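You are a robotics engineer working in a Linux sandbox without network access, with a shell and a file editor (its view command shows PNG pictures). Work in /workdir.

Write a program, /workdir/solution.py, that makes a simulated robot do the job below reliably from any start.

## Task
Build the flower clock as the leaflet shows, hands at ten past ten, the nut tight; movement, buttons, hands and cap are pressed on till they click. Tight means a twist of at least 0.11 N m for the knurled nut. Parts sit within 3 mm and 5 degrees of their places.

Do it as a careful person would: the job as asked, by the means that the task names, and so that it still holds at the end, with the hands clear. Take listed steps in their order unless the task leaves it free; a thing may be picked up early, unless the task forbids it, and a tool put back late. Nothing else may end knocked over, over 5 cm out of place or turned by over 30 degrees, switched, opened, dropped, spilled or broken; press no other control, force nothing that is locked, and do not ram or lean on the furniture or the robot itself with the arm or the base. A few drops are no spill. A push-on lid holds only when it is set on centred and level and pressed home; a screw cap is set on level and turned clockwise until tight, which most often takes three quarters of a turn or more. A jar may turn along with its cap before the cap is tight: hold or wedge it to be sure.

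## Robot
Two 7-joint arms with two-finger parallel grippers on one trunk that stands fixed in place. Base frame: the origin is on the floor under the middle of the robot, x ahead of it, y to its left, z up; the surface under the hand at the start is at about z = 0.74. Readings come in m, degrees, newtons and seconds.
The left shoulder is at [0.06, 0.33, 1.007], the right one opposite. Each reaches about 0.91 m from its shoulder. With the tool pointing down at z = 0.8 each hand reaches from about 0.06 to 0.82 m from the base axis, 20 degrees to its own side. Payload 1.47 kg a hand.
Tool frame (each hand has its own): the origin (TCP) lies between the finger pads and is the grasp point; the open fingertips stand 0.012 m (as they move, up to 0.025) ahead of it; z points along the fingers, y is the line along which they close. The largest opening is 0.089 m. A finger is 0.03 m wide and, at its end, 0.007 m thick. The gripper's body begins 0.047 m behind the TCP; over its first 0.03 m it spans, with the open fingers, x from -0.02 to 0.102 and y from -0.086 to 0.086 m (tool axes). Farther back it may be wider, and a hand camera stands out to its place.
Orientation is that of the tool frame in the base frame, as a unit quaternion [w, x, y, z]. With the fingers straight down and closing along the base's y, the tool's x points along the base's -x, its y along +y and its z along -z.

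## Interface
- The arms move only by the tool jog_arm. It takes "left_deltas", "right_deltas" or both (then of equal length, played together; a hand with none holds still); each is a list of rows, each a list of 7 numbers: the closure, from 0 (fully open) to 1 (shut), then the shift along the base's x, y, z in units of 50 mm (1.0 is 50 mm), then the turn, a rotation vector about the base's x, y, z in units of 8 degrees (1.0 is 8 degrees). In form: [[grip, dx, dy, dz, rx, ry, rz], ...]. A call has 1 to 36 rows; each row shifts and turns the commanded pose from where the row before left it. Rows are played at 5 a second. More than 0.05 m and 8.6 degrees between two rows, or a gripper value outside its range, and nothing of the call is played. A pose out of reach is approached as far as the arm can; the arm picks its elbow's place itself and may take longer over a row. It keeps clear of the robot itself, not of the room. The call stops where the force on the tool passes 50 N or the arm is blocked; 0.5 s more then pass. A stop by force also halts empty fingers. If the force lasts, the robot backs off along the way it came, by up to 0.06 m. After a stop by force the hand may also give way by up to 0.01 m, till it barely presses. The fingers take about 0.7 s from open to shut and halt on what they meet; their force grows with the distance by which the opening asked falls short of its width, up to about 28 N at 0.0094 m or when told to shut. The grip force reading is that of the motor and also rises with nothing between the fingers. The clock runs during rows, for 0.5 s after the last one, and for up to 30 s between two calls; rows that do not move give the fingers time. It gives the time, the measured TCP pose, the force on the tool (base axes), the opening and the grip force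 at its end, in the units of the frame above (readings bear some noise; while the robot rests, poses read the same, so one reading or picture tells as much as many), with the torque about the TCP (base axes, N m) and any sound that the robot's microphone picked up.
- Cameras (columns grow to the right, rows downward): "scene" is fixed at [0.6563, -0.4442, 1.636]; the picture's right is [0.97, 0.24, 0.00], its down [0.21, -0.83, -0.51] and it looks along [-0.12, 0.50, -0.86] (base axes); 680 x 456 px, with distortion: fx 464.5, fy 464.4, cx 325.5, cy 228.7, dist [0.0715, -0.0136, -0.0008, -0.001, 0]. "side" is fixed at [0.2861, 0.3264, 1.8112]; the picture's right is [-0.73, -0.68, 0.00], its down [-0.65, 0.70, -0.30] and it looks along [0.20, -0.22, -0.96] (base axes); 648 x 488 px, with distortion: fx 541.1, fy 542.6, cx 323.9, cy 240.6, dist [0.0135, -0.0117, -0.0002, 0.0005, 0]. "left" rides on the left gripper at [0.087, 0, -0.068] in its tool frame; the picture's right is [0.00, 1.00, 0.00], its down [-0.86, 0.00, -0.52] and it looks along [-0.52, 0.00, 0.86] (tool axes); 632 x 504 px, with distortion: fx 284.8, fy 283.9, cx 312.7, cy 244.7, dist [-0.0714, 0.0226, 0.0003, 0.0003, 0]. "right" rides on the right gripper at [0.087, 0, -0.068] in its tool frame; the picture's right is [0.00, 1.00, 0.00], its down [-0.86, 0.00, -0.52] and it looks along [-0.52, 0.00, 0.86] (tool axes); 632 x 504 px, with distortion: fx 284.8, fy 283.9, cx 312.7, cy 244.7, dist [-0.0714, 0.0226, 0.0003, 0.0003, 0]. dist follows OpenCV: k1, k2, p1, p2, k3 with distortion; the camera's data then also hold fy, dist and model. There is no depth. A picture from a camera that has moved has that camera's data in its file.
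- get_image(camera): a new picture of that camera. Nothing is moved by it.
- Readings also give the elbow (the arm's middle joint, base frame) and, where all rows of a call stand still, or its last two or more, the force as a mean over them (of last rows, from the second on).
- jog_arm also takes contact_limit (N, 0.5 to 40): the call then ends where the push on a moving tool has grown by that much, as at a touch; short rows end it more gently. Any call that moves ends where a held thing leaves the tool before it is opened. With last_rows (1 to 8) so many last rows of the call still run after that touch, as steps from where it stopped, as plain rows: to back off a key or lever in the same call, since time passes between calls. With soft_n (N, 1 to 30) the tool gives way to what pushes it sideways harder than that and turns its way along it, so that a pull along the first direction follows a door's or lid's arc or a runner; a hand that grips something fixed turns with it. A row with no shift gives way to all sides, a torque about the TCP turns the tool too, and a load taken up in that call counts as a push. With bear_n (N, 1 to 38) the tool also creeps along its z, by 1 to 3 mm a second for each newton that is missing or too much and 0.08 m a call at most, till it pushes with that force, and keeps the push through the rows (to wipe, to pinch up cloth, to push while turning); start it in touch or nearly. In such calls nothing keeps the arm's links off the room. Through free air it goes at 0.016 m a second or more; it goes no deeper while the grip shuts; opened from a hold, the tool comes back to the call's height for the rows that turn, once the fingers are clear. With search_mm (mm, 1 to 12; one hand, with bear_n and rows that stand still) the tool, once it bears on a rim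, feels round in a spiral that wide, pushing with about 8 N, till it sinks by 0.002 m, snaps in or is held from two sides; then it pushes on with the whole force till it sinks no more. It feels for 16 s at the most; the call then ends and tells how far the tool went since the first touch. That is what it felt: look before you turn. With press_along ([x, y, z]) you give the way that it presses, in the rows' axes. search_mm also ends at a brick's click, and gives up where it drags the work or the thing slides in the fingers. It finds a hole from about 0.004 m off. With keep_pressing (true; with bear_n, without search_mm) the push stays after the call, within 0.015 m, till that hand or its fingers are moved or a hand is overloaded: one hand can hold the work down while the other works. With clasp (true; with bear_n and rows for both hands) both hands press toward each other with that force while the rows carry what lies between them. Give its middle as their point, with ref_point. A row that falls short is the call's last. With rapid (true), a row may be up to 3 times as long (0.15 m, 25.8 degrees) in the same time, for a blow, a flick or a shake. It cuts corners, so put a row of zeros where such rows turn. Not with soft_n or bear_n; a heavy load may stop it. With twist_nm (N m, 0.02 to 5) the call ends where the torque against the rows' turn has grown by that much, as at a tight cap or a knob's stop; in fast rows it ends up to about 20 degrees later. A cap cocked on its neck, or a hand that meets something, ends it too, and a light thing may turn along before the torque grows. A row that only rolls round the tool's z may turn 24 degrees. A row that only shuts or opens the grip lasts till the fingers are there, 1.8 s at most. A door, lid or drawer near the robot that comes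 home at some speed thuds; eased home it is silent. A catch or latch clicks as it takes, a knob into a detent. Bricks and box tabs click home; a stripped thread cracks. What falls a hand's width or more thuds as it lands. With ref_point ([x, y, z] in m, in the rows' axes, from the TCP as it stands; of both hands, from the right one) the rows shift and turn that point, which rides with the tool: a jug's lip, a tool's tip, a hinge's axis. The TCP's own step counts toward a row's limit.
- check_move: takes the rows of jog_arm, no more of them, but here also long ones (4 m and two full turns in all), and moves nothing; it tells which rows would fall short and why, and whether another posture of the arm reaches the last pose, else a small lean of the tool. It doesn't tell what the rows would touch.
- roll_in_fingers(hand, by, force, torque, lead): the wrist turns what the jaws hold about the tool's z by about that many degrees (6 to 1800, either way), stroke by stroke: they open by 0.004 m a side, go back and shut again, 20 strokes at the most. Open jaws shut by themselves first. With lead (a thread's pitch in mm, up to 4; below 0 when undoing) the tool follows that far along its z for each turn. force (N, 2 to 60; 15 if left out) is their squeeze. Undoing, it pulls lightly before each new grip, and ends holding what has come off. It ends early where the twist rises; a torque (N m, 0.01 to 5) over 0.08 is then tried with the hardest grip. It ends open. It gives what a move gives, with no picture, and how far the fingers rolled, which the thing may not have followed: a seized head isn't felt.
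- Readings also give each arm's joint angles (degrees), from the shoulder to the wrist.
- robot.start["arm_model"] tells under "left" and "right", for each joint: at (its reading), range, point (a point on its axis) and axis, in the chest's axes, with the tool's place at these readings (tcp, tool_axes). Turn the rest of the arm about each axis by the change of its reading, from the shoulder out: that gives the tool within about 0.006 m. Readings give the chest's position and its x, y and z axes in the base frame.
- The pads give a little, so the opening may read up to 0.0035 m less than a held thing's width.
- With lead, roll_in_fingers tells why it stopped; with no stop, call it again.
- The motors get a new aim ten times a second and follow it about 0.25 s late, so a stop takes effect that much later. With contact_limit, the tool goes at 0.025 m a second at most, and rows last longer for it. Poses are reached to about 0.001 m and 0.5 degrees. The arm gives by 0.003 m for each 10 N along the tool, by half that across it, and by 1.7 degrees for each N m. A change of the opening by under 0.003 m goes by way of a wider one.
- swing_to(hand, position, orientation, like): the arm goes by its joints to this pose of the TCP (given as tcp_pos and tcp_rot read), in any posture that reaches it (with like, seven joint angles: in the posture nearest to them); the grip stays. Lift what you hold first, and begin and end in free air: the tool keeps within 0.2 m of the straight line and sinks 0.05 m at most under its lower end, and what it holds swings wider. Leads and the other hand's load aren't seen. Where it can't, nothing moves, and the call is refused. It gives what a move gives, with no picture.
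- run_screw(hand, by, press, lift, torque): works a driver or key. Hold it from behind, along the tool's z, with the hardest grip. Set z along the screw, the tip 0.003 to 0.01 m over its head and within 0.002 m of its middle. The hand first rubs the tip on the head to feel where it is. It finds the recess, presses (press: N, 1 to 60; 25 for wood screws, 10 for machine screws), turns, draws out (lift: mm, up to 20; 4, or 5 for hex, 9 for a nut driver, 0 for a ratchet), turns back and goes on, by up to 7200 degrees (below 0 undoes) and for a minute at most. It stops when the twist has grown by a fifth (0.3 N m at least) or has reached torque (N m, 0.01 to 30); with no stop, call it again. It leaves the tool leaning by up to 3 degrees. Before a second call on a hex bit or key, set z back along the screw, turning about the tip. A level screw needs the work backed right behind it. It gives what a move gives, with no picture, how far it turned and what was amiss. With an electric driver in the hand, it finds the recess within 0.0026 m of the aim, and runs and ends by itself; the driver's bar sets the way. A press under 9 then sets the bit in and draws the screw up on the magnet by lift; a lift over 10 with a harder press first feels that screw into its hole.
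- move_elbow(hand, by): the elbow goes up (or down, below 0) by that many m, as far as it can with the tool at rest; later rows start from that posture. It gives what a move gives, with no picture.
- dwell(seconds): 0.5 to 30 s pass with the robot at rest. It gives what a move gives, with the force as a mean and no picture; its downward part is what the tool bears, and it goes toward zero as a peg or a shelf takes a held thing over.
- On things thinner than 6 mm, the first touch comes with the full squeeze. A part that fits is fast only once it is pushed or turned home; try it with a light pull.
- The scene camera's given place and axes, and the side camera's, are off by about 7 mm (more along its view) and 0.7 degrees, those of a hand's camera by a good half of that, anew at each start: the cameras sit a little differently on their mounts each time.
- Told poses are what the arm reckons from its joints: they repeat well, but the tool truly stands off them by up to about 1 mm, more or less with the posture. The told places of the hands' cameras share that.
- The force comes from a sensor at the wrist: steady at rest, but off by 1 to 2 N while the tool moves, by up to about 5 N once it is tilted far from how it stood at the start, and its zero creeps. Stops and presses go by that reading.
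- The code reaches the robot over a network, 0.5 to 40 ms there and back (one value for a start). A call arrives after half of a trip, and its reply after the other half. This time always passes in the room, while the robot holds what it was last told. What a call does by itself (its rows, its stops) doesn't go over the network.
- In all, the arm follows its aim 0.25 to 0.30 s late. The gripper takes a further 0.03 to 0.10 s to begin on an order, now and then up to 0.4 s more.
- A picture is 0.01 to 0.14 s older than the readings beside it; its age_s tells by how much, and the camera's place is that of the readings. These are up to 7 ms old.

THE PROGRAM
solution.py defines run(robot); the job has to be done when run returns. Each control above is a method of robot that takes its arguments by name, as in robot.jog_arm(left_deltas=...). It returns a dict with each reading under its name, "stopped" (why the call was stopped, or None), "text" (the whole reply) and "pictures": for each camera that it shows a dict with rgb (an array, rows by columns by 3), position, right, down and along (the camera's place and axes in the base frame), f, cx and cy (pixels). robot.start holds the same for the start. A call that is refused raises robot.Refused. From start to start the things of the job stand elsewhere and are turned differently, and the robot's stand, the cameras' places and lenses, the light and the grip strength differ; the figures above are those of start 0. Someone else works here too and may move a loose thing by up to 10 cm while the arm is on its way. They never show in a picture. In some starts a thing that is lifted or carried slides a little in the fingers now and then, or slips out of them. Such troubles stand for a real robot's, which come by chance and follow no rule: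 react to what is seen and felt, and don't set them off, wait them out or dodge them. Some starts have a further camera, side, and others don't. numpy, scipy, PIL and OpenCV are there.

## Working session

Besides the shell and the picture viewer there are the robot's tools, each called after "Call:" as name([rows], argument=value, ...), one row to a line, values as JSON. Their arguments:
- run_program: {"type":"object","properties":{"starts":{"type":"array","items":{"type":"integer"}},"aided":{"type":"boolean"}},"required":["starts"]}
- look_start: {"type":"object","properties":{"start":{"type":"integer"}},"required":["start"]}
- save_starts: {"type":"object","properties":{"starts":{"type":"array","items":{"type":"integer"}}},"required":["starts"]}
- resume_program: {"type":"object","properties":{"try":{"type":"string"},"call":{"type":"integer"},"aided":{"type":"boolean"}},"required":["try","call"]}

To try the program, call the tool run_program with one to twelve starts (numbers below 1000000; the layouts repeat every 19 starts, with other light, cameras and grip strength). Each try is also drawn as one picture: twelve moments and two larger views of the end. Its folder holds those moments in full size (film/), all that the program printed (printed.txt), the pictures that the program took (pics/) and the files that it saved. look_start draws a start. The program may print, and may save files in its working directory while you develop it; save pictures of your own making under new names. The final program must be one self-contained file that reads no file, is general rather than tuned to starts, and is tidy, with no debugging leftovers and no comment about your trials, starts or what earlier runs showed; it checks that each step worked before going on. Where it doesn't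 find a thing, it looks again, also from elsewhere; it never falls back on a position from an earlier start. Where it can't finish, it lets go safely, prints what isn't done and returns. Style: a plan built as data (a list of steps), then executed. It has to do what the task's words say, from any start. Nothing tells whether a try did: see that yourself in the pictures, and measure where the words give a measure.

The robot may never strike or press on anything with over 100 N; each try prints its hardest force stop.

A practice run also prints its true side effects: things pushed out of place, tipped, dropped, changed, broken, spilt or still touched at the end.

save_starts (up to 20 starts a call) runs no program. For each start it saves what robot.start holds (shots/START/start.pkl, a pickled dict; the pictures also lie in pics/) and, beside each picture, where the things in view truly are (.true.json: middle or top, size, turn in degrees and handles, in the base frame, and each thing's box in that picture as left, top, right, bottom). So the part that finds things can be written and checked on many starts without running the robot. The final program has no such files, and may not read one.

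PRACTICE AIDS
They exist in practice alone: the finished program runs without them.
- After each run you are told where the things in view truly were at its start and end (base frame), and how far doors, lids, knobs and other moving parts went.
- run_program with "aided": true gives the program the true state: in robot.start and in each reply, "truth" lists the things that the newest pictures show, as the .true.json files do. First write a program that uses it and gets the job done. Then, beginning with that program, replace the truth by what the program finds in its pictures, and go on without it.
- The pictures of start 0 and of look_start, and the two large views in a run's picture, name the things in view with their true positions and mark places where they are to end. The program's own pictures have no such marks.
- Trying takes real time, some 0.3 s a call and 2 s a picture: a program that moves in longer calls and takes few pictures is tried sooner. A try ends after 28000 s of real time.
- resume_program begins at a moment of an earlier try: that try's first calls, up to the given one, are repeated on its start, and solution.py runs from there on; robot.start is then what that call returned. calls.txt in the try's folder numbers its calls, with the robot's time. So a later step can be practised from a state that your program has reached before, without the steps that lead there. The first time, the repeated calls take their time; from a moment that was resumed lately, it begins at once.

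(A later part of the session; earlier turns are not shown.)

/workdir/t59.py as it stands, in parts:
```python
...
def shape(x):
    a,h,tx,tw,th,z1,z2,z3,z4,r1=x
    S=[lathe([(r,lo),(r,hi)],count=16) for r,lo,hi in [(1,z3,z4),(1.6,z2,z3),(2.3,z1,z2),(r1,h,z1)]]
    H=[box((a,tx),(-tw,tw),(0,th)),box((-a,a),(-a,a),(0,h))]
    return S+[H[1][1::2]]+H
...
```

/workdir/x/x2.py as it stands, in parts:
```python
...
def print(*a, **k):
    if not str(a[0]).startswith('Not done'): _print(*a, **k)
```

```bash
cd /workdir; grep -v "get_image\|seen_at" runs/032_start9/log.txt | awk '/INJECT/{f=1} f' | grep -n "plan_grasp\|TROUBLE\|inspect\|grasp\.\|stopped\|blocked" | cut -c1-190 | head -50; echo; grep -v "get_image\|seen_at" runs/032_start9/log.txt | tail -32 | cut -c1-200
```

```text
14:   plan_grasp 0.1s: cap (573.0 123.2 786.1) y-49.1 t54.1 s0.90: None
16:   plan_grasp 0.1s: cap (572.4 122.8 786.3) y-24.0 t49.9 s0.87: None
19:   plan_grasp 1.6s: cap (578.2 126.8 781.3) y-0.0 t0.0 s0.87: None
22:   plan_grasp 0.1s: cap (565.4 117.7 784.6) y48.0 t25.9 s0.80: None
41:   plan_grasp 0.1s: cap (568.5 134.0 784.2) y-119.9 t30.7 s0.77: None
55:   plan_grasp 0.1s: cap (690.1 99.9 747.5) y0.6 t19.5 s0.69: left CARRY (683.7 99.2 775.0) yaw -174 lean 1 in(5.8 0.0 27.6) ground False play 0.003
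56:536 922s l inspect.look_from.go.travel 17r d(290.9 -493.0 -106.1) a88  -> (683.7 100.1 841.7) F[0.1, 0.0, -0.2] Tz0.02 w88.8 g0.1 q8,30  
57:   inspect 0.1s: cap (690.1 99.9 747.5) y0.6 t19.5 s0.69 -> None
74:   plan_grasp 0.1s: cap (568.0 126.0 785.6) y47.9 t50.1 s0.80: None
79:   plan_grasp 0.1s: cap (569.9 131.2 783.8) y-120.0 t23.4 s0.76: None
82:   plan_grasp 1.4s: cap (564.6 118.7 781.2) y-0.0 t0.0 s0.79: None
98:   plan_grasp 0.1s: cap (568.2 133.7 785.5) y24.4 t37.5 s0.87: None
103:   plan_grasp 0.1s: cap (568.9 133.9 784.0) y-144.1 t31.3 s0.86: None
130:   plan_grasp 0.1s: cap (573.8 119.7 786.4) y143.1 t56.4 s0.90: None
132:   plan_grasp 0.3s: cap (569.0 122.6 783.9) y-48.1 t21.2 s0.82: left CARRY (565.4 128.1 812.4) yaw 124 lean 25 in(-6.0 0.0 28.7) ground True play 0.003
133:634 1074s l inspect.look_from.go.travel 5r d(-17.0 -43.6 -105.1) a27  -> (565.4 129.4 843.6) F[0.0, -0.2, -0.2] Tz0.03 w88.8 g0.0 q15,-65  
134:636 1076s l inspect.look_from.go.travel 6r d(-0.2 0.4 -0.3) a24  -> (565.5 129.9 844.1) F[0.0, 0.4, -0.2] Tz-0.01 w88.8 g0.1 q36,-129  
135:   inspect 0.4s: cap (569.0 122.6 783.9) y-48.1 t21.2 s0.82 -> cap (576.9 119.9 793.8) y169.1 t72.7 s0.87
136:   plan_grasp 0.5s: cap (576.9 119.9 793.8) y169.1 t72.7 s0.87: left CARRY (579.2 119.0 820.8) yaw 160 lean 3 in(-1.2 0.0 27.0) ground True play 0.003
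137:638 1079s l take.grasp.go.travel 9r d(13.7 -9.7 -2.3) a64  -> (579.5 120.4 841.5) F[-0.2, -0.1, -0.1] Tz0.01 w18.3 g0.0 q-4,0  
138:639 1080s l take.grasp.move 2r d(-0.3 -0.0 -6.9) a0  -> (578.4 120.6 833.9) F[-0.3, -0.1, -0.1] Tz0.03 w18.3 g0.1 q-4,-0  
139:640 1082s l take.grasp.feel 10r d(0.8 -0.2 -16.5) a0 {'contact_limit': 2.0} -> (579.0 120.3 818.6) F[0.0, -0.1, 0.1] Tz0.02 w18.3 g0.1 q-4,-0  
140:641 1083s l take.grasp.move 2r d(0.2 0.1 2.0) a0  -> (579.9 120.9 819.7) F[-0.3, -0.1, -0.3] Tz0.02 w18.3 g0.0 q-4,0  
141:642 1084s l take.grasp.close_on 1r d(0.0 0.0 0.0) a0  -> (580.6 119.8 819.9) F[0.9, -1.3, -0.3] Tz0.01 w13.2 g28.0 q-4,0  
144:646 1091s l take.set_down.feel 10r d(0.0 0.0 -26.0) a0 {'contact_limit': 2.0} -> (457.2 0.3 778.2) F[-0.2, 0.0, -0.2] Tz0.02 w12.9 g27.8 q-2,31 stopped in row 10 (left hand): the force o
146:   plan_grasp 0.6s: cap (461.2 -2.4 751.6) y-149.7 t87.8 s2.00: left CARRY (455.5 -0.3 777.4) yaw 160 lean 24 in(-5.1 0.0 26.0) ground True play 0.006
147:648 1094s l inspect.look_from.go.travel 8r d(-1.6 0.7 66.1) a11  -> (455.2 0.9 844.6) F[0.3, -0.4, 0.1] Tz0.03 w88.8 g0.0 q-7,46  
148:650 1096s l inspect.look_from.go.travel 5r d(0.3 -0.0 -1.1) a26  -> (455.7 1.6 843.2) F[0.6, 0.5, -0.5] Tz-0.07 w88.8 g0.0 q-12,160  
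149:   inspect 0.2s: cap (461.2 -2.4 751.6) y-149.7 t87.8 s2.00 -> cap (457.8 -1.5 748.9) y171.5 t48.3 s0.79
150:   plan_grasp 0.2s: cap (457.8 -1.5 748.9) y171.5 t48.3 s0.79: left CARRY (454.5 -0.0 775.2) yaw 156 lean 0 in(3.6 0.0 26.3) ground False play 0.006
151:652 1099s l take.grasp.go.travel 7r d(-1.2 -0.2 -1.8) a49  -> (454.2 0.8 841.7) F[-0.3, -0.3, -0.3] Tz0.02 w24.9 g0.1 q-62,163  
152:653 1100s l take.grasp.move 4r d(0.3 0.5 -52.6) a0  -> (455.0 1.3 788.5) F[-0.3, -0.1, -0.2] Tz0.01 w24.9 g0.3 q-60,162  
153:654 1102s l take.grasp.feel 8r d(-0.5 0.0 -13.4) a0 {'contact_limit': 2.0} -> (454.1 2.1 775.4) F[-0.1, -0.3, -0.3] Tz0.02 w24.9 g0.1 q-59,161  
154:655 1103s l take.grasp.close_on 1r d(0.0 0.0 0.0) a0  -> (455.0 2.6 777.0) F[0.2, 0.6, 2.5] Tz0.01 w12.9 g27.5 q-59,161  

664 swing_to REFUSED it found no way there; nothing moved
665 1112s l let_go.set_down.go.travel 3r d(8.6 -5.8 -27.4) a11  -> (455.2 4.3 872.7) F[-0.4, -0.1, -0.2] Tz0.01 w12.9 g27.9 q-56,175  
666 1113s l let_go.caught 4r d(0.0 0.0 3.0) a0  -> (454.5 5.2 875.6) F[-0.1, 0.0, -0.4] Tz0.01 w12.9 g28.1 q-56,175  
667 1114s l let_go.caught.shift 2r d(0.0 0.0 -3.0) a0  -> (455.0 4.7 873.0) F[-0.1, -0.1, -0.6] Tz0.01 w12.9 g27.9 q-56,175  
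668 1115s l let_go.set_down.go.travel 3r d(8.6 -6.1 -27.1) a11  -> (454.8 4.2 872.1) F[-0.4, -0.4, -0.8] Tz0.01 w12.9 g27.1 q-56,175  
669 1115s l set_down.go.swing.travel 2r d(0.0 0.0 37.8) a0  -> (453.0 5.6 880.5) F[-0.2, -0.3, -0.3] Tz0.0 w12.9 g28.1 q-56,175  
670 swing_to REFUSED it found no way there; nothing moved
671 1116s l let_go.set_down.go.travel 3r d(10.6 -7.0 -34.6) a11  -> (452.5 6.3 879.8) F[-0.6, -0.4, -0.4] Tz0.01 w12.9 g27.5 q-56,174  
672 1118s l let_go.caught 4r d(0.0 0.0 3.0) a0  -> (452.8 6.4 881.6) F[-0.2, -0.2, -0.4] Tz0.0 w12.9 g27.7 q-56,175  
673 1118s l let_go.caught.shift 2r d(0.0 0.0 -3.0) a0  -> (452.5 6.4 879.4) F[-0.4, -0.3, -0.5] Tz0.0 w12.9 g28.4 q-56,174  
674 1119s l let_go.set_down.go.travel 3r d(11.1 -7.8 -33.5) a11  -> (452.8 6.5 878.1) F[-0.4, -0.3, -0.5] Tz0.01 w12.9 g27.9 q-56,174  
675 1120s l set_down.go.swing.travel 2r d(0.0 0.0 31.8) a0  -> (451.6 7.8 888.1) F[-0.5, -0.4, -0.7] Tz0.0 w12.9 g28.0 q-57,174  
676 swing_to REFUSED it found no way there; nothing moved
677 1121s l let_go.set_down.go.travel 3r d(12.0 -9.2 -42.2) a11  -> (451.5 7.9 886.1) F[-0.3, -0.3, -0.3] Tz0.0 w12.9 g27.8 q-56,174  
678 1122s l withdraw.let_go.caught 4r d(0.0 0.0 3.0) a0  -> (451.5 8.3 889.2) F[-0.3, 0.0, -0.2] Tz0.01 w12.9 g27.9 q-57,174  
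679 1123s l withdraw.let_go.caught.shift 2r d(0.0 0.0 -3.0) a0  -> (451.1 7.7 886.7) F[0.1, 0.0, -0.4] Tz0.01 w12.9 g27.7 q-57,174  
680 1124s l let_go.set_down.go.travel 3r d(12.5 -9.1 -40.8) a11  -> (451.5 8.3 885.1) F[-0.1, -0.1, -0.4] Tz0.01 w12.9 g27.5 q-56,174  
681 1124s l set_down.go.swing.travel 2r d(0.0 0.0 24.8) a0  -> (449.4 9.6 896.1) F[-0.4, 0.0, -0.3] Tz0.01 w12.9 g27.1 q-52,176  
682 swing_to REFUSED it found no way there; nothing moved
683 1125s l let_go.set_down.go.travel 3r d(14.2 -11.0 -50.2) a10  -> (449.5 9.6 894.1) F[-0.4, -0.1, -0.4] Tz0.01 w12.9 g28.1 q-52,176  
684 1126s l withdraw.let_go.caught 4r d(0.0 0.0 3.0) a0  -> (449.2 10.2 896.6) F[-0.2, -0.5, -0.4] Tz0.0 w12.9 g28.3 q-52,176  
685 1127s l withdraw.let_go.caught.shift 2r d(0.0 0.0 -3.0) a0  -> (449.7 9.5 894.3) F[-0.3, -0.2, -0.4] Tz0.02 w12.9 g27.7 q-52,176  
686 1128s l let_go.set_down.go.travel 3r d(13.9 -10.9 -48.4) a10  -> (449.6 10.0 891.9) F[-0.4, -0.3, -0.7] Tz0.0 w12.9 g27.6 q-52,175  
687 1129s l set_down.go.swing.travel 2r d(0.0 0.0 18.0) a0  -> (448.4 11.9 900.2) F[-0.5, 0.0, 0.0] Tz0.01 w12.9 g28.2 q-52,175  
688 swing_to REFUSED it found no way there; nothing moved
689 1130s l let_go.set_down.go.travel 3r d(15.2 -13.3 -54.3) a10  -> (448.5 11.5 897.1) F[-0.5, 0.2, -0.5] Tz0.02 w12.9 g27.4 q-52,175  
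690 1131s l withdraw.let_go.caught 4r d(0.0 0.0 3.0) a0  -> (448.4 11.5 900.2) F[-0.4, -0.3, -0.3] Tz0.01 w12.9 g28.2 q-52,175  
691 1132s l withdraw.let_go.caught.shift 2r d(0.0 0.0 -3.0) a0  -> (448.7 11.6 897.6) F[-0.5, -0.4, -0.7] Tz0.0 w12.9 g28.3 q-52,175  
692 1133s l let_go.set_down.go.travel 3r d(14.9 -13.0 -51.7) a10  -> (448.5 11.6 894.9) F[-0.5, -0.6, -0.3] Tz-0.01 w12.9 g27.8 q-52,175  
693 1133s l set_down.go.swing.travel 2r d(0.0 0.0 15.0) a0  -> (447.1 13.1 901.9) F[-0.7, -0.5, -0.6] Tz-0.01 w12.9 g27.8 q-52,175  
694 swing_to REFUSED it found no way there; nothing moved
695 1134s l let_go.set_down.go.travel 3r d(16.5 -14.5 -56.0) a10  -> (447.4 13.2 898.8) F[-0.5, -0.4, -0.5] Tz0.0 w12.9 g27.9 q-52,174  
```

```bash
cd /workdir; python - <<'E'
import cv2,glob,numpy as np
ims=[]
for s in (9,12,15,32,33):
    f=sorted(glob.glob(f'runs/032_start{s}/film/*'))
    print(s,[x.split('/')[-1] for x in f][-4:])
E
```

```text
9 ['08_730s.png', '09_854s.png', '10_1001s.png', '11_1134s.png']
12 ['08_739s.png', '09_865s.png', '10_1013s.png', '11_1154s.png']
15 ['08_791s.png', '09_975s.png', '10_1144s.png', '11_1329s.png']
32 ['08_1029s.png', '09_1204s.png', '10_1485s.png', '11_1787s.png']
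33 ['08_756s.png', '09_937s.png', '10_1100s.png', '11_1253s.png']
```

```bash
cd /workdir; grep -v "get_image\|seen_at" runs/032_start9/log.txt | grep -A26 "^646 " | cut -c1-200;  grep -v "get_image\|seen_at" runs/032_start9/log.txt | grep -A16 "^655 " | cut -c1-200; python - <<'E'
import cv2,glob,numpy as np
ims=[]
for s,k in ((9,-1),(12,-1),(15,-1),(32,-1),(33,-1),(12,-3)):
    f=sorted(glob.glob(f'runs/032_start{s}/film/*'))
    im=cv2.imread(f[k]); print(im.shape); ims.append(cv2.resize(im,(640,int(640*im.shape[0]/im.shape[1]))))
cv2.imwrite('v/a.png',np.vstack([np.hstack(ims[:3]),np.hstack(ims[3:])]))
E
```

```text
646 1091s l take.set_down.feel 10r d(0.0 0.0 -26.0) a0 {'contact_limit': 2.0} -> (457.2 0.3 778.2) F[-0.2, 0.0, -0.2] Tz0.02 w12.9 g27.8 q-2,31 stopped in row 10 (left hand): the force on the tool cha
647 1092s l take.set_down.release.open_to 1r d(0.0 0.0 0.0) a0  -> (457.1 0.3 778.1) F[-0.3, -0.1, -0.1] Tz0.03 w19.2 g0.1 q-2,31  
   plan_grasp 0.6s: cap (461.2 -2.4 751.6) y-149.7 t87.8 s2.00: left CARRY (455.5 -0.3 777.4) yaw 160 lean 24 in(-5.1 0.0 26.0) ground True play 0.006
648 1094s l inspect.look_from.go.travel 8r d(-1.6 0.7 66.1) a11  -> (455.2 0.9 844.6) F[0.3, -0.4, 0.1] Tz0.03 w88.8 g0.0 q-7,46  
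650 1096s l inspect.look_from.go.travel 5r d(0.3 -0.0 -1.1) a26  -> (455.7 1.6 843.2) F[0.6, 0.5, -0.5] Tz-0.07 w88.8 g0.0 q-12,160  
   inspect 0.2s: cap (461.2 -2.4 751.6) y-149.7 t87.8 s2.00 -> cap (457.8 -1.5 748.9) y171.5 t48.3 s0.79
   plan_grasp 0.2s: cap (457.8 -1.5 748.9) y171.5 t48.3 s0.79: left CARRY (454.5 -0.0 775.2) yaw 156 lean 0 in(3.6 0.0 26.3) ground False play 0.006
652 1099s l take.grasp.go.travel 7r d(-1.2 -0.2 -1.8) a49  -> (454.2 0.8 841.7) F[-0.3, -0.3, -0.3] Tz0.02 w24.9 g0.1 q-62,163  
653 1100s l take.grasp.move 4r d(0.3 0.5 -52.6) a0  -> (455.0 1.3 788.5) F[-0.3, -0.1, -0.2] Tz0.01 w24.9 g0.3 q-60,162  
654 1102s l take.grasp.feel 8r d(-0.5 0.0 -13.4) a0 {'contact_limit': 2.0} -> (454.1 2.1 775.4) F[-0.1, -0.3, -0.3] Tz0.02 w24.9 g0.1 q-59,161  
655 1103s l take.grasp.close_on 1r d(0.0 0.0 0.0) a0  -> (455.0 2.6 777.0) F[0.2, 0.6, 2.5] Tz0.01 w12.9 g27.5 q-59,161  
656 1105s l take.set_down.go.travel 9r d(8.6 -4.0 68.9) a22  -> (458.2 -0.2 845.0) F[-0.4, -0.3, -0.6] Tz0.0 w12.9 g28.3 q-60,175  
657 1106s l set_down.go.swing.travel 5r d(0.0 0.0 64.9) a0  -> (457.4 1.6 858.0) F[-0.5, -0.4, -0.1] Tz-0.01 w12.9 g28.1 q-60,174  
658 swing_to REFUSED it found no way there; nothing moved
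659 1107s l take.set_down.go.travel 3r d(6.2 -3.0 -12.1) a11  -> (457.5 1.5 858.2) F[-0.4, -0.4, -0.4] Tz0.0 w12.9 g27.7 q-60,174  
660 1108s l let_go.caught 4r d(0.0 0.0 3.0) a0  -> (456.9 2.3 859.9) F[-0.5, -0.4, -0.5] Tz0.0 w12.9 g27.6 q-60,174  
661 1109s l let_go.caught.shift 2r d(0.0 0.0 -3.0) a0  -> (457.1 1.6 857.2) F[-0.5, -0.3, -0.2] Tz-0.01 w12.9 g28.3 q-60,174  
662 1110s l let_go.set_down.go.travel 3r d(6.5 -3.0 -11.3) a11  -> (456.6 2.1 857.2) F[-0.5, -0.2, -0.4] Tz0.0 w12.9 g28.0 q-60,175  
663 1111s l set_down.go.swing.travel 3r d(0.0 0.0 52.7) a0  -> (455.0 4.4 873.3) F[-0.5, -0.4, -0.1] Tz-0.01 w12.9 g27.9 q-56,175  
664 swing_to REFUSED it found no way there; nothing moved
665 1112s l let_go.set_down.go.travel 3r d(8.6 -5.8 -27.4) a11  -> (455.2 4.3 872.7) F[-0.4, -0.1, -0.2] Tz0.01 w12.9 g27.9 q-56,175  
666 1113s l let_go.caught 4r d(0.0 0.0 3.0) a0  -> (454.5 5.2 875.6) F[-0.1, 0.0, -0.4] Tz0.01 w12.9 g28.1 q-56,175  
667 1114s l let_go.caught.shift 2r d(0.0 0.0 -3.0) a0  -> (455.0 4.7 873.0) F[-0.1, -0.1, -0.6] Tz0.01 w12.9 g27.9 q-56,175  
668 1115s l let_go.set_down.go.travel 3r d(8.6 -6.1 -27.1) a11  -> (454.8 4.2 872.1) F[-0.4, -0.4, -0.8] Tz0.01 w12.9 g27.1 q-56,175  
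669 1115s l set_down.go.swing.travel 2r d(0.0 0.0 37.8) a0  -> (453.0 5.6 880.5) F[-0.2, -0.3, -0.3] Tz0.0 w12.9 g28.1 q-56,175  
670 swing_to REFUSED it found no way there; nothing moved
671 1116s l let_go.set_down.go.travel 3r d(10.6 -7.0 -34.6) a11  -> (452.5 6.3 879.8) F[-0.6, -0.4, -0.4] Tz0.01 w12.9 g27.5 q-56,174  
655 1103s l take.grasp.close_on 1r d(0.0 0.0 0.0) a0  -> (455.0 2.6 777.0) F[0.2, 0.6, 2.5] Tz0.01 w12.9 g27.5 q-59,161  
656 1105s l take.set_down.go.travel 9r d(8.6 -4.0 68.9) a22  -> (458.2 -0.2 845.0) F[-0.4, -0.3, -0.6] Tz0.0 w12.9 g28.3 q-60,175  
657 1106s l set_down.go.swing.travel 5r d(0.0 0.0 64.9) a0  -> (457.4 1.6 858.0) F[-0.5, -0.4, -0.1] Tz-0.01 w12.9 g28.1 q-60,174  
658 swing_to REFUSED it found no way there; nothing moved
659 1107s l take.set_down.go.travel 3r d(6.2 -3.0 -12.1) a11  -> (457.5 1.5 858.2) F[-0.4, -0.4, -0.4] Tz0.0 w12.9 g27.7 q-60,174  
660 1108s l let_go.caught 4r d(0.0 0.0 3.0) a0  -> (456.9 2.3 859.9) F[-0.5, -0.4, -0.5] Tz0.0 w12.9 g27.6 q-60,174  
661 1109s l let_go.caught.shift 2r d(0.0 0.0 -3.0) a0  -> (457.1 1.6 857.2) F[-0.5, -0.3, -0.2] Tz-0.01 w12.9 g28.3 q-60,174  
662 1110s l let_go.set_down.go.travel 3r d(6.5 -3.0 -11.3) a11  -> (456.6 2.1 857.2) F[-0.5, -0.2, -0.4] Tz0.0 w12.9 g28.0 q-60,175  
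663 1111s l set_down.go.swing.travel 3r d(0.0 0.0 52.7) a0  -> (455.0 4.4 873.3) F[-0.5, -0.4, -0.1] Tz-0.01 w12.9 g27.9 q-56,175  
664 swing_to REFUSED it found no way there; nothing moved
665 1112s l let_go.set_down.go.travel 3r d(8.6 -5.8 -27.4) a11  -> (455.2 4.3 872.7) F[-0.4, -0.1, -0.2] Tz0.01 w12.9 g27.9 q-56,175  
666 1113s l let_go.caught 4r d(0.0 0.0 3.0) a0  -> (454.5 5.2 875.6) F[-0.1, 0.0, -0.4] Tz0.01 w12.9 g28.1 q-56,175  
667 1114s l let_go.caught.shift 2r d(0.0 0.0 -3.0) a0  -> (455.0 4.7 873.0) F[-0.1, -0.1, -0.6] Tz0.01 w12.9 g27.9 q-56,175  
668 1115s l let_go.set_down.go.travel 3r d(8.6 -6.1 -27.1) a11  -> (454.8 4.2 872.1) F[-0.4, -0.4, -0.8] Tz0.01 w12.9 g27.1 q-56,175  
669 1115s l set_down.go.swing.travel 2r d(0.0 0.0 37.8) a0  -> (453.0 5.6 880.5) F[-0.2, -0.3, -0.3] Tz0.0 w12.9 g28.1 q-56,175  
670 swing_to REFUSED it found no way there; nothing moved
671 1116s l let_go.set_down.go.travel 3r d(10.6 -7.0 -34.6) a11  -> (452.5 6.3 879.8) F[-0.6, -0.4, -0.4] Tz0.01 w12.9 g27.5 q-56,174  
(400, 640, 3)
(400, 640, 3)
(400, 640, 3)
(400, 640, 3)
(400, 640, 3)
(400, 640, 3)
```

View /workdir/v/a.png

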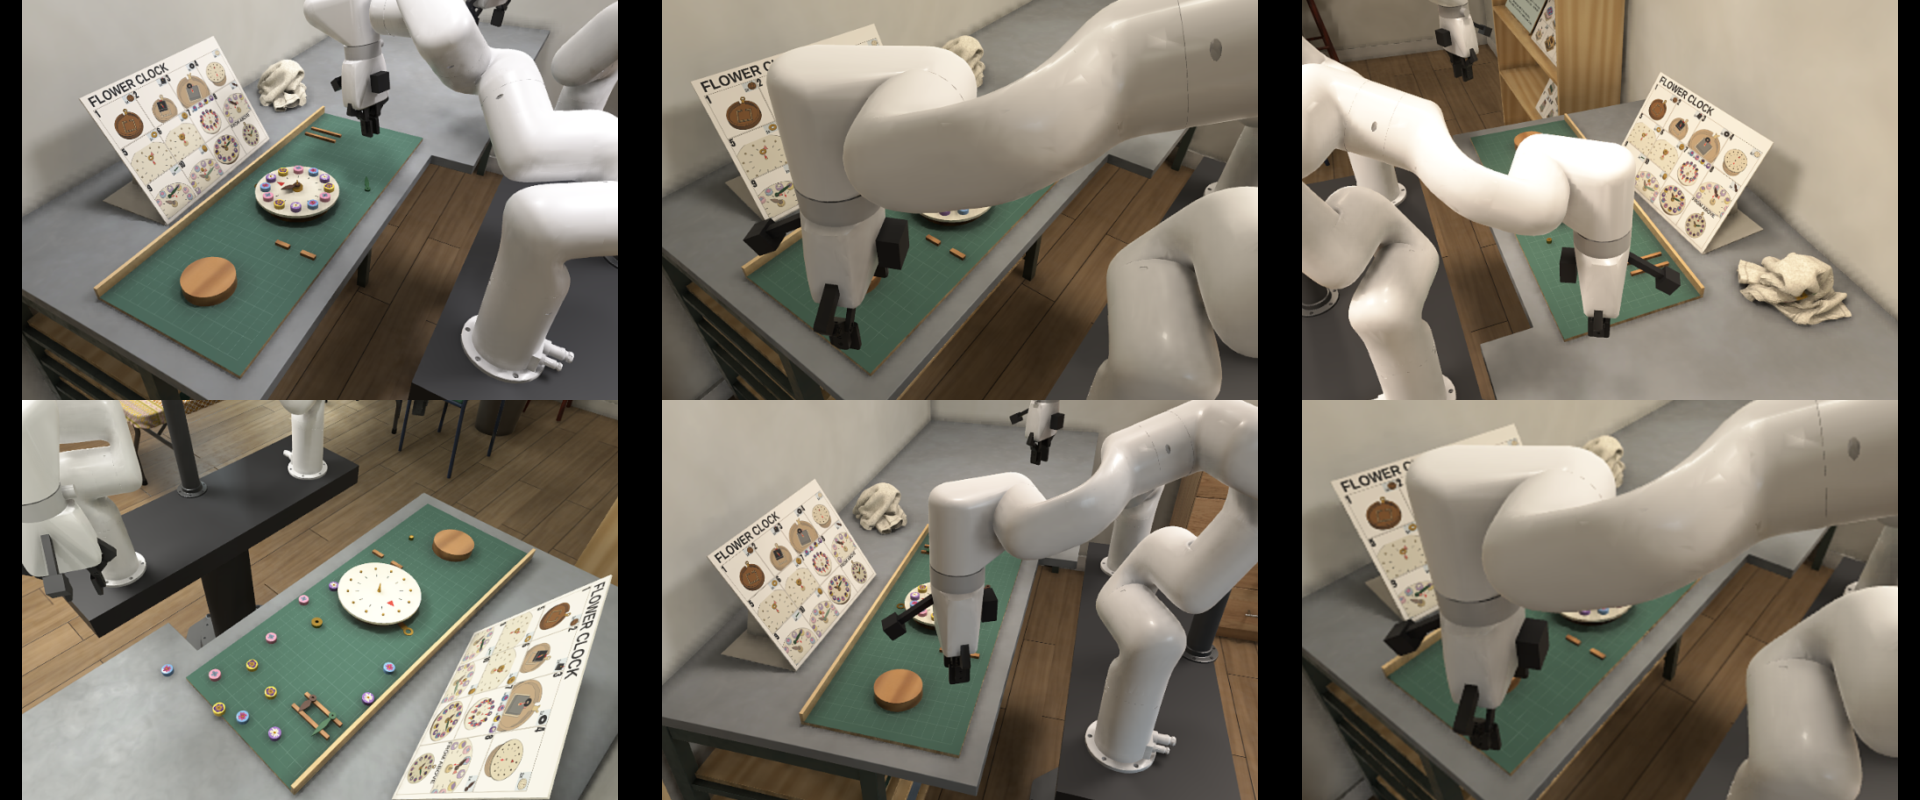

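```bash
cd /workdir; python - <<'E'
import cv2,glob,numpy as np
ims=[]
for s,k,(x,y) in ((9,-1,(330,190)),(9,-4,(330,190)),(32,-1,(360,200))):
    f=sorted(glob.glob(f'runs/032_start{s}/film/*'))
    im=cv2.imread(f[k]); ims.append(cv2.resize(im[y-70:y+70,x-90:x+90],(630,490),interpolation=cv2.INTER_CUBIC))
cv2.imwrite('v/a.png',np.hstack(ims))
E
X='seen_at|see_clock' W=190 ./L 032_start9 "=== step 18" 0 75
```

```text
=== step 18 minute hand after call 422
 plan_grasp: minute hand (663.9 -103.4 757.0) y-89.9 t0.0 s0.90: right grip (663.9 -103.4 782.7) yaw 90 lean 0 in(0.0 0.0 25.7) ground True play 0.006
423 697s l use.park.swing.travel 5r d(0.0 0.0 68.8) -> (546.9 176.8 909.9) F[-0.4,-0.5,-0.2] w20.7 g0.0 q-15,68 
424 699s l use.park.swing.swing swing_to #98 -> (339.5 470.3 999.5) F[0.0,-0.5,-0.2] w20.7 g0.0 q-0,-0 
425 703s r inspect.look_from.travel 15r d(324.9 365.6 -157.2) a64 -> (665.4 -105.4 842.3) F[-0.3,0.0,-0.1] w88.8 g0.1 q22,119 
 inspect: minute hand (663.9 -103.4 757.0) y-89.9 t0.0 s0.90 -> minute hand (664.2 -104.4 757.0) y-90.0 t0.0 s0.92
 plan_grasp: minute hand (664.2 -104.4 757.0) y-90.0 t0.0 s0.92: right grip (664.2 -104.4 782.7) yaw 90 lean 0 in(-0.0 0.0 25.7) ground True play 0.006
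427 704s r grasp.travel 2r d(-0.8 0.1 -1.1) -> (664.6 -104.4 841.8) F[-0.3,0.0,0.2] w25.5 g0.1 q22,119 
428 705s r grasp.move 4r d(-0.0 -1.0 -45.5) -> (664.6 -105.5 796.0) F[-0.4,0.0,0.0] w25.5 g0.1 q22,121 
429 708s r grasp.feel 10r d(-0.0 0.1 -17.1) cl2.0 -> (664.9 -105.4 782.2) F[-0.3,-0.2,0.4] w25.5 g0.2 q21,121 STOP9 
430 709s r grasp.shift 2r d(0.0 0.0 0.9) -> (664.9 -105.5 782.8) F[0.0,-0.2,-0.1] w25.5 g0.0 q21,121 
431 710s r grasp.close_on 1r d(0.0 0.0 0.0) -> (664.9 -105.5 782.8) F[-0.2,0.0,-0.4] w14.1 g27.9 q21,121 
432 713s r _br.bring.travel 14r d(-120.7 276.5 59.5) a29 -> (543.4 171.4 842.0) F[-0.6,0.2,-0.1] w14.1 g28.0 q27,117 
 see_load: True d(0.5 -0.0 -0.4) t1.1 y-0.1 world (543.5 172.1 816.8) y-61.5 t1.1
434 716s r _br.bring.line_up.move 2r d(0.4 1.8 -0.0) a1 -> (544.9 172.6 843.0) F[-0.4,0.0,-0.1] w14.1 g28.2 q26,117 
 see_load: True d(0.6 -0.0 -0.5) t0.7 y-0.1 world (544.7 172.6 818.2) y-61.4 t0.7
 gap: 20.6 off (1.0 -0.8 20.6)
436 719s r _br.bring.feel 5r d(-1.0 0.8 -12.6) cl2.0 -> (542.9 173.8 829.2) F[-0.1,-0.4,0.0] w14.1 g28.1 q26,117 
 see_load: True d(0.7 -0.0 -0.6) t0.5 y-0.1 world (543.0 173.6 804.4) y-61.4 t0.9
 gap: 6.9 off (-0.8 0.1 6.9)
438 722s r settles.feel 8r d(0.8 -0.1 -11.7) cl3 -> (544.0 174.0 828.3) F[-0.4,-0.5,1.1] w14.1 g27.8 q26,117 STOP5 
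 gap: 5.9 off (0.2 0.4 5.9)
439 723s r wiggle.shift 2r d(-0.3 -0.3 -1.6) -> (542.9 173.0 825.5) F[0.2,-0.2,-0.3] w14.1 g27.5 q26,117 
440 730s r wiggle.weave 32r d(-0.0 0.0 0.0) cl5 -> (543.2 173.6 826.4) F[0.1,-1.1,0.1] w14.1 g28.1 q26,117 
 gap: 4.0 off (-0.6 -0.0 4.0)
441 731s r settles.feel 6r d(0.0 0.0 -8.9) cl3 -> (543.3 173.2 823.0) F[0.4,-0.4,0.0] w14.1 g28.0 q25,117 STOP4 ap
442 732s r release.open_to 1r d(0.0 0.0 0.0) -> (543.4 173.3 824.2) F[-0.4,-0.4,0.1] w20.7 g0.1 q25,117 
443 733s r on_seat.travel 3r d(0.0 0.0 17.4) -> (543.9 173.6 841.1) F[-0.2,0.0,-0.4] w20.7 g0.0 q25,116 
=== step 19 cap after call 444
 plan_grasp: cap (693.2 99.9 749.0) y0.0 t0.0 s0.82: left CARRY (679.6 99.9 776.6) yaw -180 lean 12 in(7.6 0.0 29.9) ground True play 0.006
445 735s r use.park.swing.travel 5r d(0.0 0.0 68.5) -> (543.3 173.9 910.1) F[-0.2,-0.3,0.1] w20.7 g0.1 q25,114 
446 738s r use.park.swing.swing swing_to #103 -> (339.8 -470.4 999.6) F[-0.2,0.0,-0.1] w20.7 g0.1 q-0,-0 
447 742s l inspect.look_from.travel 16r d(340.1 -369.3 -156.0) a29 -> (680.1 100.9 843.3) F[-0.6,-0.5,-0.1] Tz0.03 w88.8 g0.0 q20,36 
449 744s l inspect.look_from.travel 9r d(-0.5 0.0 -0.6) a32 -> (679.2 100.6 842.7) F[-0.1,-0.7,0.1] w88.5 g0.0 q28,2 
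 inspect: cap (693.2 99.9 749.0) y0.0 t0.0 s0.82 -> cap (690.1 99.9 747.5) y0.6 t19.5 s0.69
 plan_grasp: cap (690.1 99.9 747.5) y0.6 t19.5 s0.69: left CARRY (683.7 99.2 775.0) yaw -174 lean 1 in(5.8 0.0 27.6) ground False play 0.003
451 747s l grasp.travel 10r d(4.5 0.0 -0.9) a36 -> (683.7 100.9 841.5) F[-0.8,-0.7,-0.1] Tz0.02 w18.0 g0.0 q20,36 
452 748s l grasp.move 4r d(-0.0 -0.5 -52.6) -> (683.9 100.0 789.6) F[-0.5,-0.5,0.0] w18.0 g0.1 q21,37 
453 751s l grasp.feel 9r d(-0.2 0.4 -14.7) cl2.0 -> (683.4 101.0 775.1) F[-0.5,-0.5,0.1] Tz0.02 w18.0 g0.0 q21,37 
454 752s l grasp.close_on 1r d(0.0 0.0 0.0) -> (683.4 101.0 775.1) F[-0.3,-0.4,-0.1] Tz0.02 w0.0 g21.4 q21,37 
455 752s l open_to 1r d(0.0 0.0 0.0) -> (683.4 101.0 775.1) F[-0.4,-0.4,-0.1] Tz0.02 w8.1 g0.1 q21,37 
456 754s l travel 6r d(0.0 0.0 66.7) -> (683.0 101.4 842.1) F[-0.4,-0.7,-0.3] w8.1 g0.0 q22,36 
457 759s l find_clock.look_from.travel 21r d(-100.6 71.3 106.8) a143 -> (582.4 173.5 947.8) F[-0.5,-0.6,0.3] Tz0.02 w88.5 g0.0 q57,-105 
 plan_grasp: cap (640.0 17.9 750.1) y-47.8 t28.4 s0.78: left CARRY (641.0 15.8 777.4) yaw 117 lean 0 in(-2.3 0.0 27.3) ground False play 0.006
459 762s l look_from.swing.swing swing_to #106 -> (633.2 15.6 910.6) F[-0.3,-0.7,0.1] w88.5 g0.0 q1,-34 
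460 763s l inspect.look_from.travel 5r d(8.0 1.5 -67.8) -> (639.9 17.8 841.6) F[-0.1,-0.4,-0.3] Tz0.02 w88.5 g0.1 q2,-34 
 inspect: cap (640.0 17.9 750.1) y-47.8 t28.4 s0.78 -> cap (642.3 15.3 748.9) y-0.0 t0.0 s0.81
 plan_grasp: cap (642.3 15.3 748.9) y-0.0 t0.0 s0.81: left grip (642.3 15.3 776.8) yaw 120 lean 0 in(-0.0 0.0 27.9) ground False play 0.006
462 766s l grasp.travel 4r d(2.4 -1.1 0.1) a3 -> (643.2 16.6 842.5) F[-0.5,-0.4,0.1] Tz0.02 w24.3 g0.0 q1,-32 
463 767s l grasp.move 4r d(-0.8 0.1 -51.7) -> (641.7 16.6 790.8) F[-0.3,-0.8,0.0] w24.3 g0.1 q1,-31 
464 769s l grasp.feel 9r d(0.7 0.1 -14.0) cl2.0 -> (642.7 16.1 777.3) F[-0.6,-0.6,0.1] w24.3 g0.0 q1,-31 
465 770s l grasp.close_on 1r d(0.0 0.0 0.0) -> (642.7 16.1 777.3) F[-0.7,-0.5,0.0] Tz0.02 w12.9 g27.8 q1,-31 
 INJECT drop at row 9
466 773s l _br.bring.travel 11r d(-99.0 156.6 68.0) a2 -> (542.5 173.0 845.6) F[-0.4,-0.3,0.0] Tz0.02 w28.5 g0.0 q0,-43 
467 774s l open_to 1r d(0.0 0.0 0.0) -> (543.0 172.9 845.1) F[-0.6,-0.4,-0.1] w36.3 g0.2 q0,-43 
468 774s l travel 1r d(0.0 0.0 0.0) -> (543.0 172.8 845.1) F[-0.4,-0.5,-0.1] Tz0.02 w36.3 g0.1 q0,-43 
469 777s l find_clock.look_from.travel 10r d(39.4 0.0 103.8) a76 -> (583.0 173.1 948.5) F[-0.6,-0.4,-0.4] w88.8 g0.1 q9,-118 
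471 781s l look_from.travel 17r d(-39.1 0.5 -107.0) a119 -> (544.2 172.7 841.4) F[-0.7,-0.5,-0.1] Tz0.02 w88.8 g0.0 q-6,-2 
473 782s l on_seat.travel 3r d(0.0 0.0 0.4) -> (544.4 172.8 841.5) F[-0.6,-0.4,-0.1] Tz0.02 w88.8 g0.1 q-6,-2 
475 786s l on_seat.travel 12r d(-0.6 0.6 0.2) a70 -> (543.6 173.4 841.7) F[-1.0,-0.4,0.0] w88.8 g0.1 q-15,65 
477 788s l on_seat.travel 10r d(0.0 -0.0 -0.1) a70 -> (543.4 173.5 841.9) F[-0.3,-0.5,0.2] Tz0.02 w88.8 g0.0 q-5,-1 
 plan_grasp: cap (573.0 123.2 786.1) y-49.1 t54.1 s0.90: None
479 793s l find.look_from.travel 17r d(39.0 -0.5 107.0) a119 -> (582.3 174.0 948.6) F[0.0,-0.3,0.4] Tz0.02 w88.8 g0.2 q10,-119 
 plan_grasp: cap (572.4 122.8 786.3) y-24.0 t49.9 s0.87: None
481 796s l use.park.swing.swing swing_to #113 -> (340.1 469.8 999.9) F[-0.3,-0.1,0.1] w88.8 g0.0 q0,-0 
482 802s r find.look_from.travel 23r d(243.0 491.1 -51.0) a180 -> (581.4 20.6 948.7) F[-0.3,-0.1,-0.5] w88.8 g0.1 q23,-112 
 plan_grasp: cap (578.2 126.8 781.3) y-0.0 t0.0 s0.87: None
484 806s r use.park.swing.swing swing_to #114 -> (339.3 -469.3 999.9) F[-0.8,-0.1,-0.3] w88.8 g0.0 q0,-0 
485 810s l find.look_from.travel 14r d(342.4 -297.0 -51.0) a36 -> (682.7 173.1 949.1) F[-0.3,-0.2,0.1] Tz0.04 w88.8 g0.2 q24,32 
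 plan_grasp: cap (565.4 117.7 784.6) y48.0 t25.9 s0.80: None
487 811s l use.park.swing.travel 3r d(-50.2 -0.0 0.0) -> (632.1 173.0 949.3) F[-0.1,-0.1,0.1] Tz0.03 w88.8 g0.1 q26,33 
488 813s l use.park.swing.swing swing_to #115 -> (340.2 470.2 1000.1) F[0.2,-0.2,-0.2] Tz0.02 w88.8 g0.1 q-0,0 
489 817s r find.look_from.travel 18r d(343.6 489.9 -51.3) a36 -> (683.7 20.7 948.8) F[-0.4,0.0,0.0] w88.8 g0.1 q31,54 
491 818s r use.park.swing.travel 3r d(-51.2 -0.0 0.0) -> (633.0 20.1 949.3) F[-0.1,0.3,0.2] Tz-0.04 w88.8 g0.1 q34,60 
492 820s r use.park.swing.swing swing_to #116 -> (339.4 -470.2 999.5) F[-0.5,-0.2,-0.3] w88.8 g0.1 q-0,0 
493 826s l find.look_from.travel 23r d(52.3 -297.5 -51.3) a172 -> (393.0 173.2 949.3) F[-0.2,-0.6,0.1] w88.8 g0.0 q-2,-120 
```

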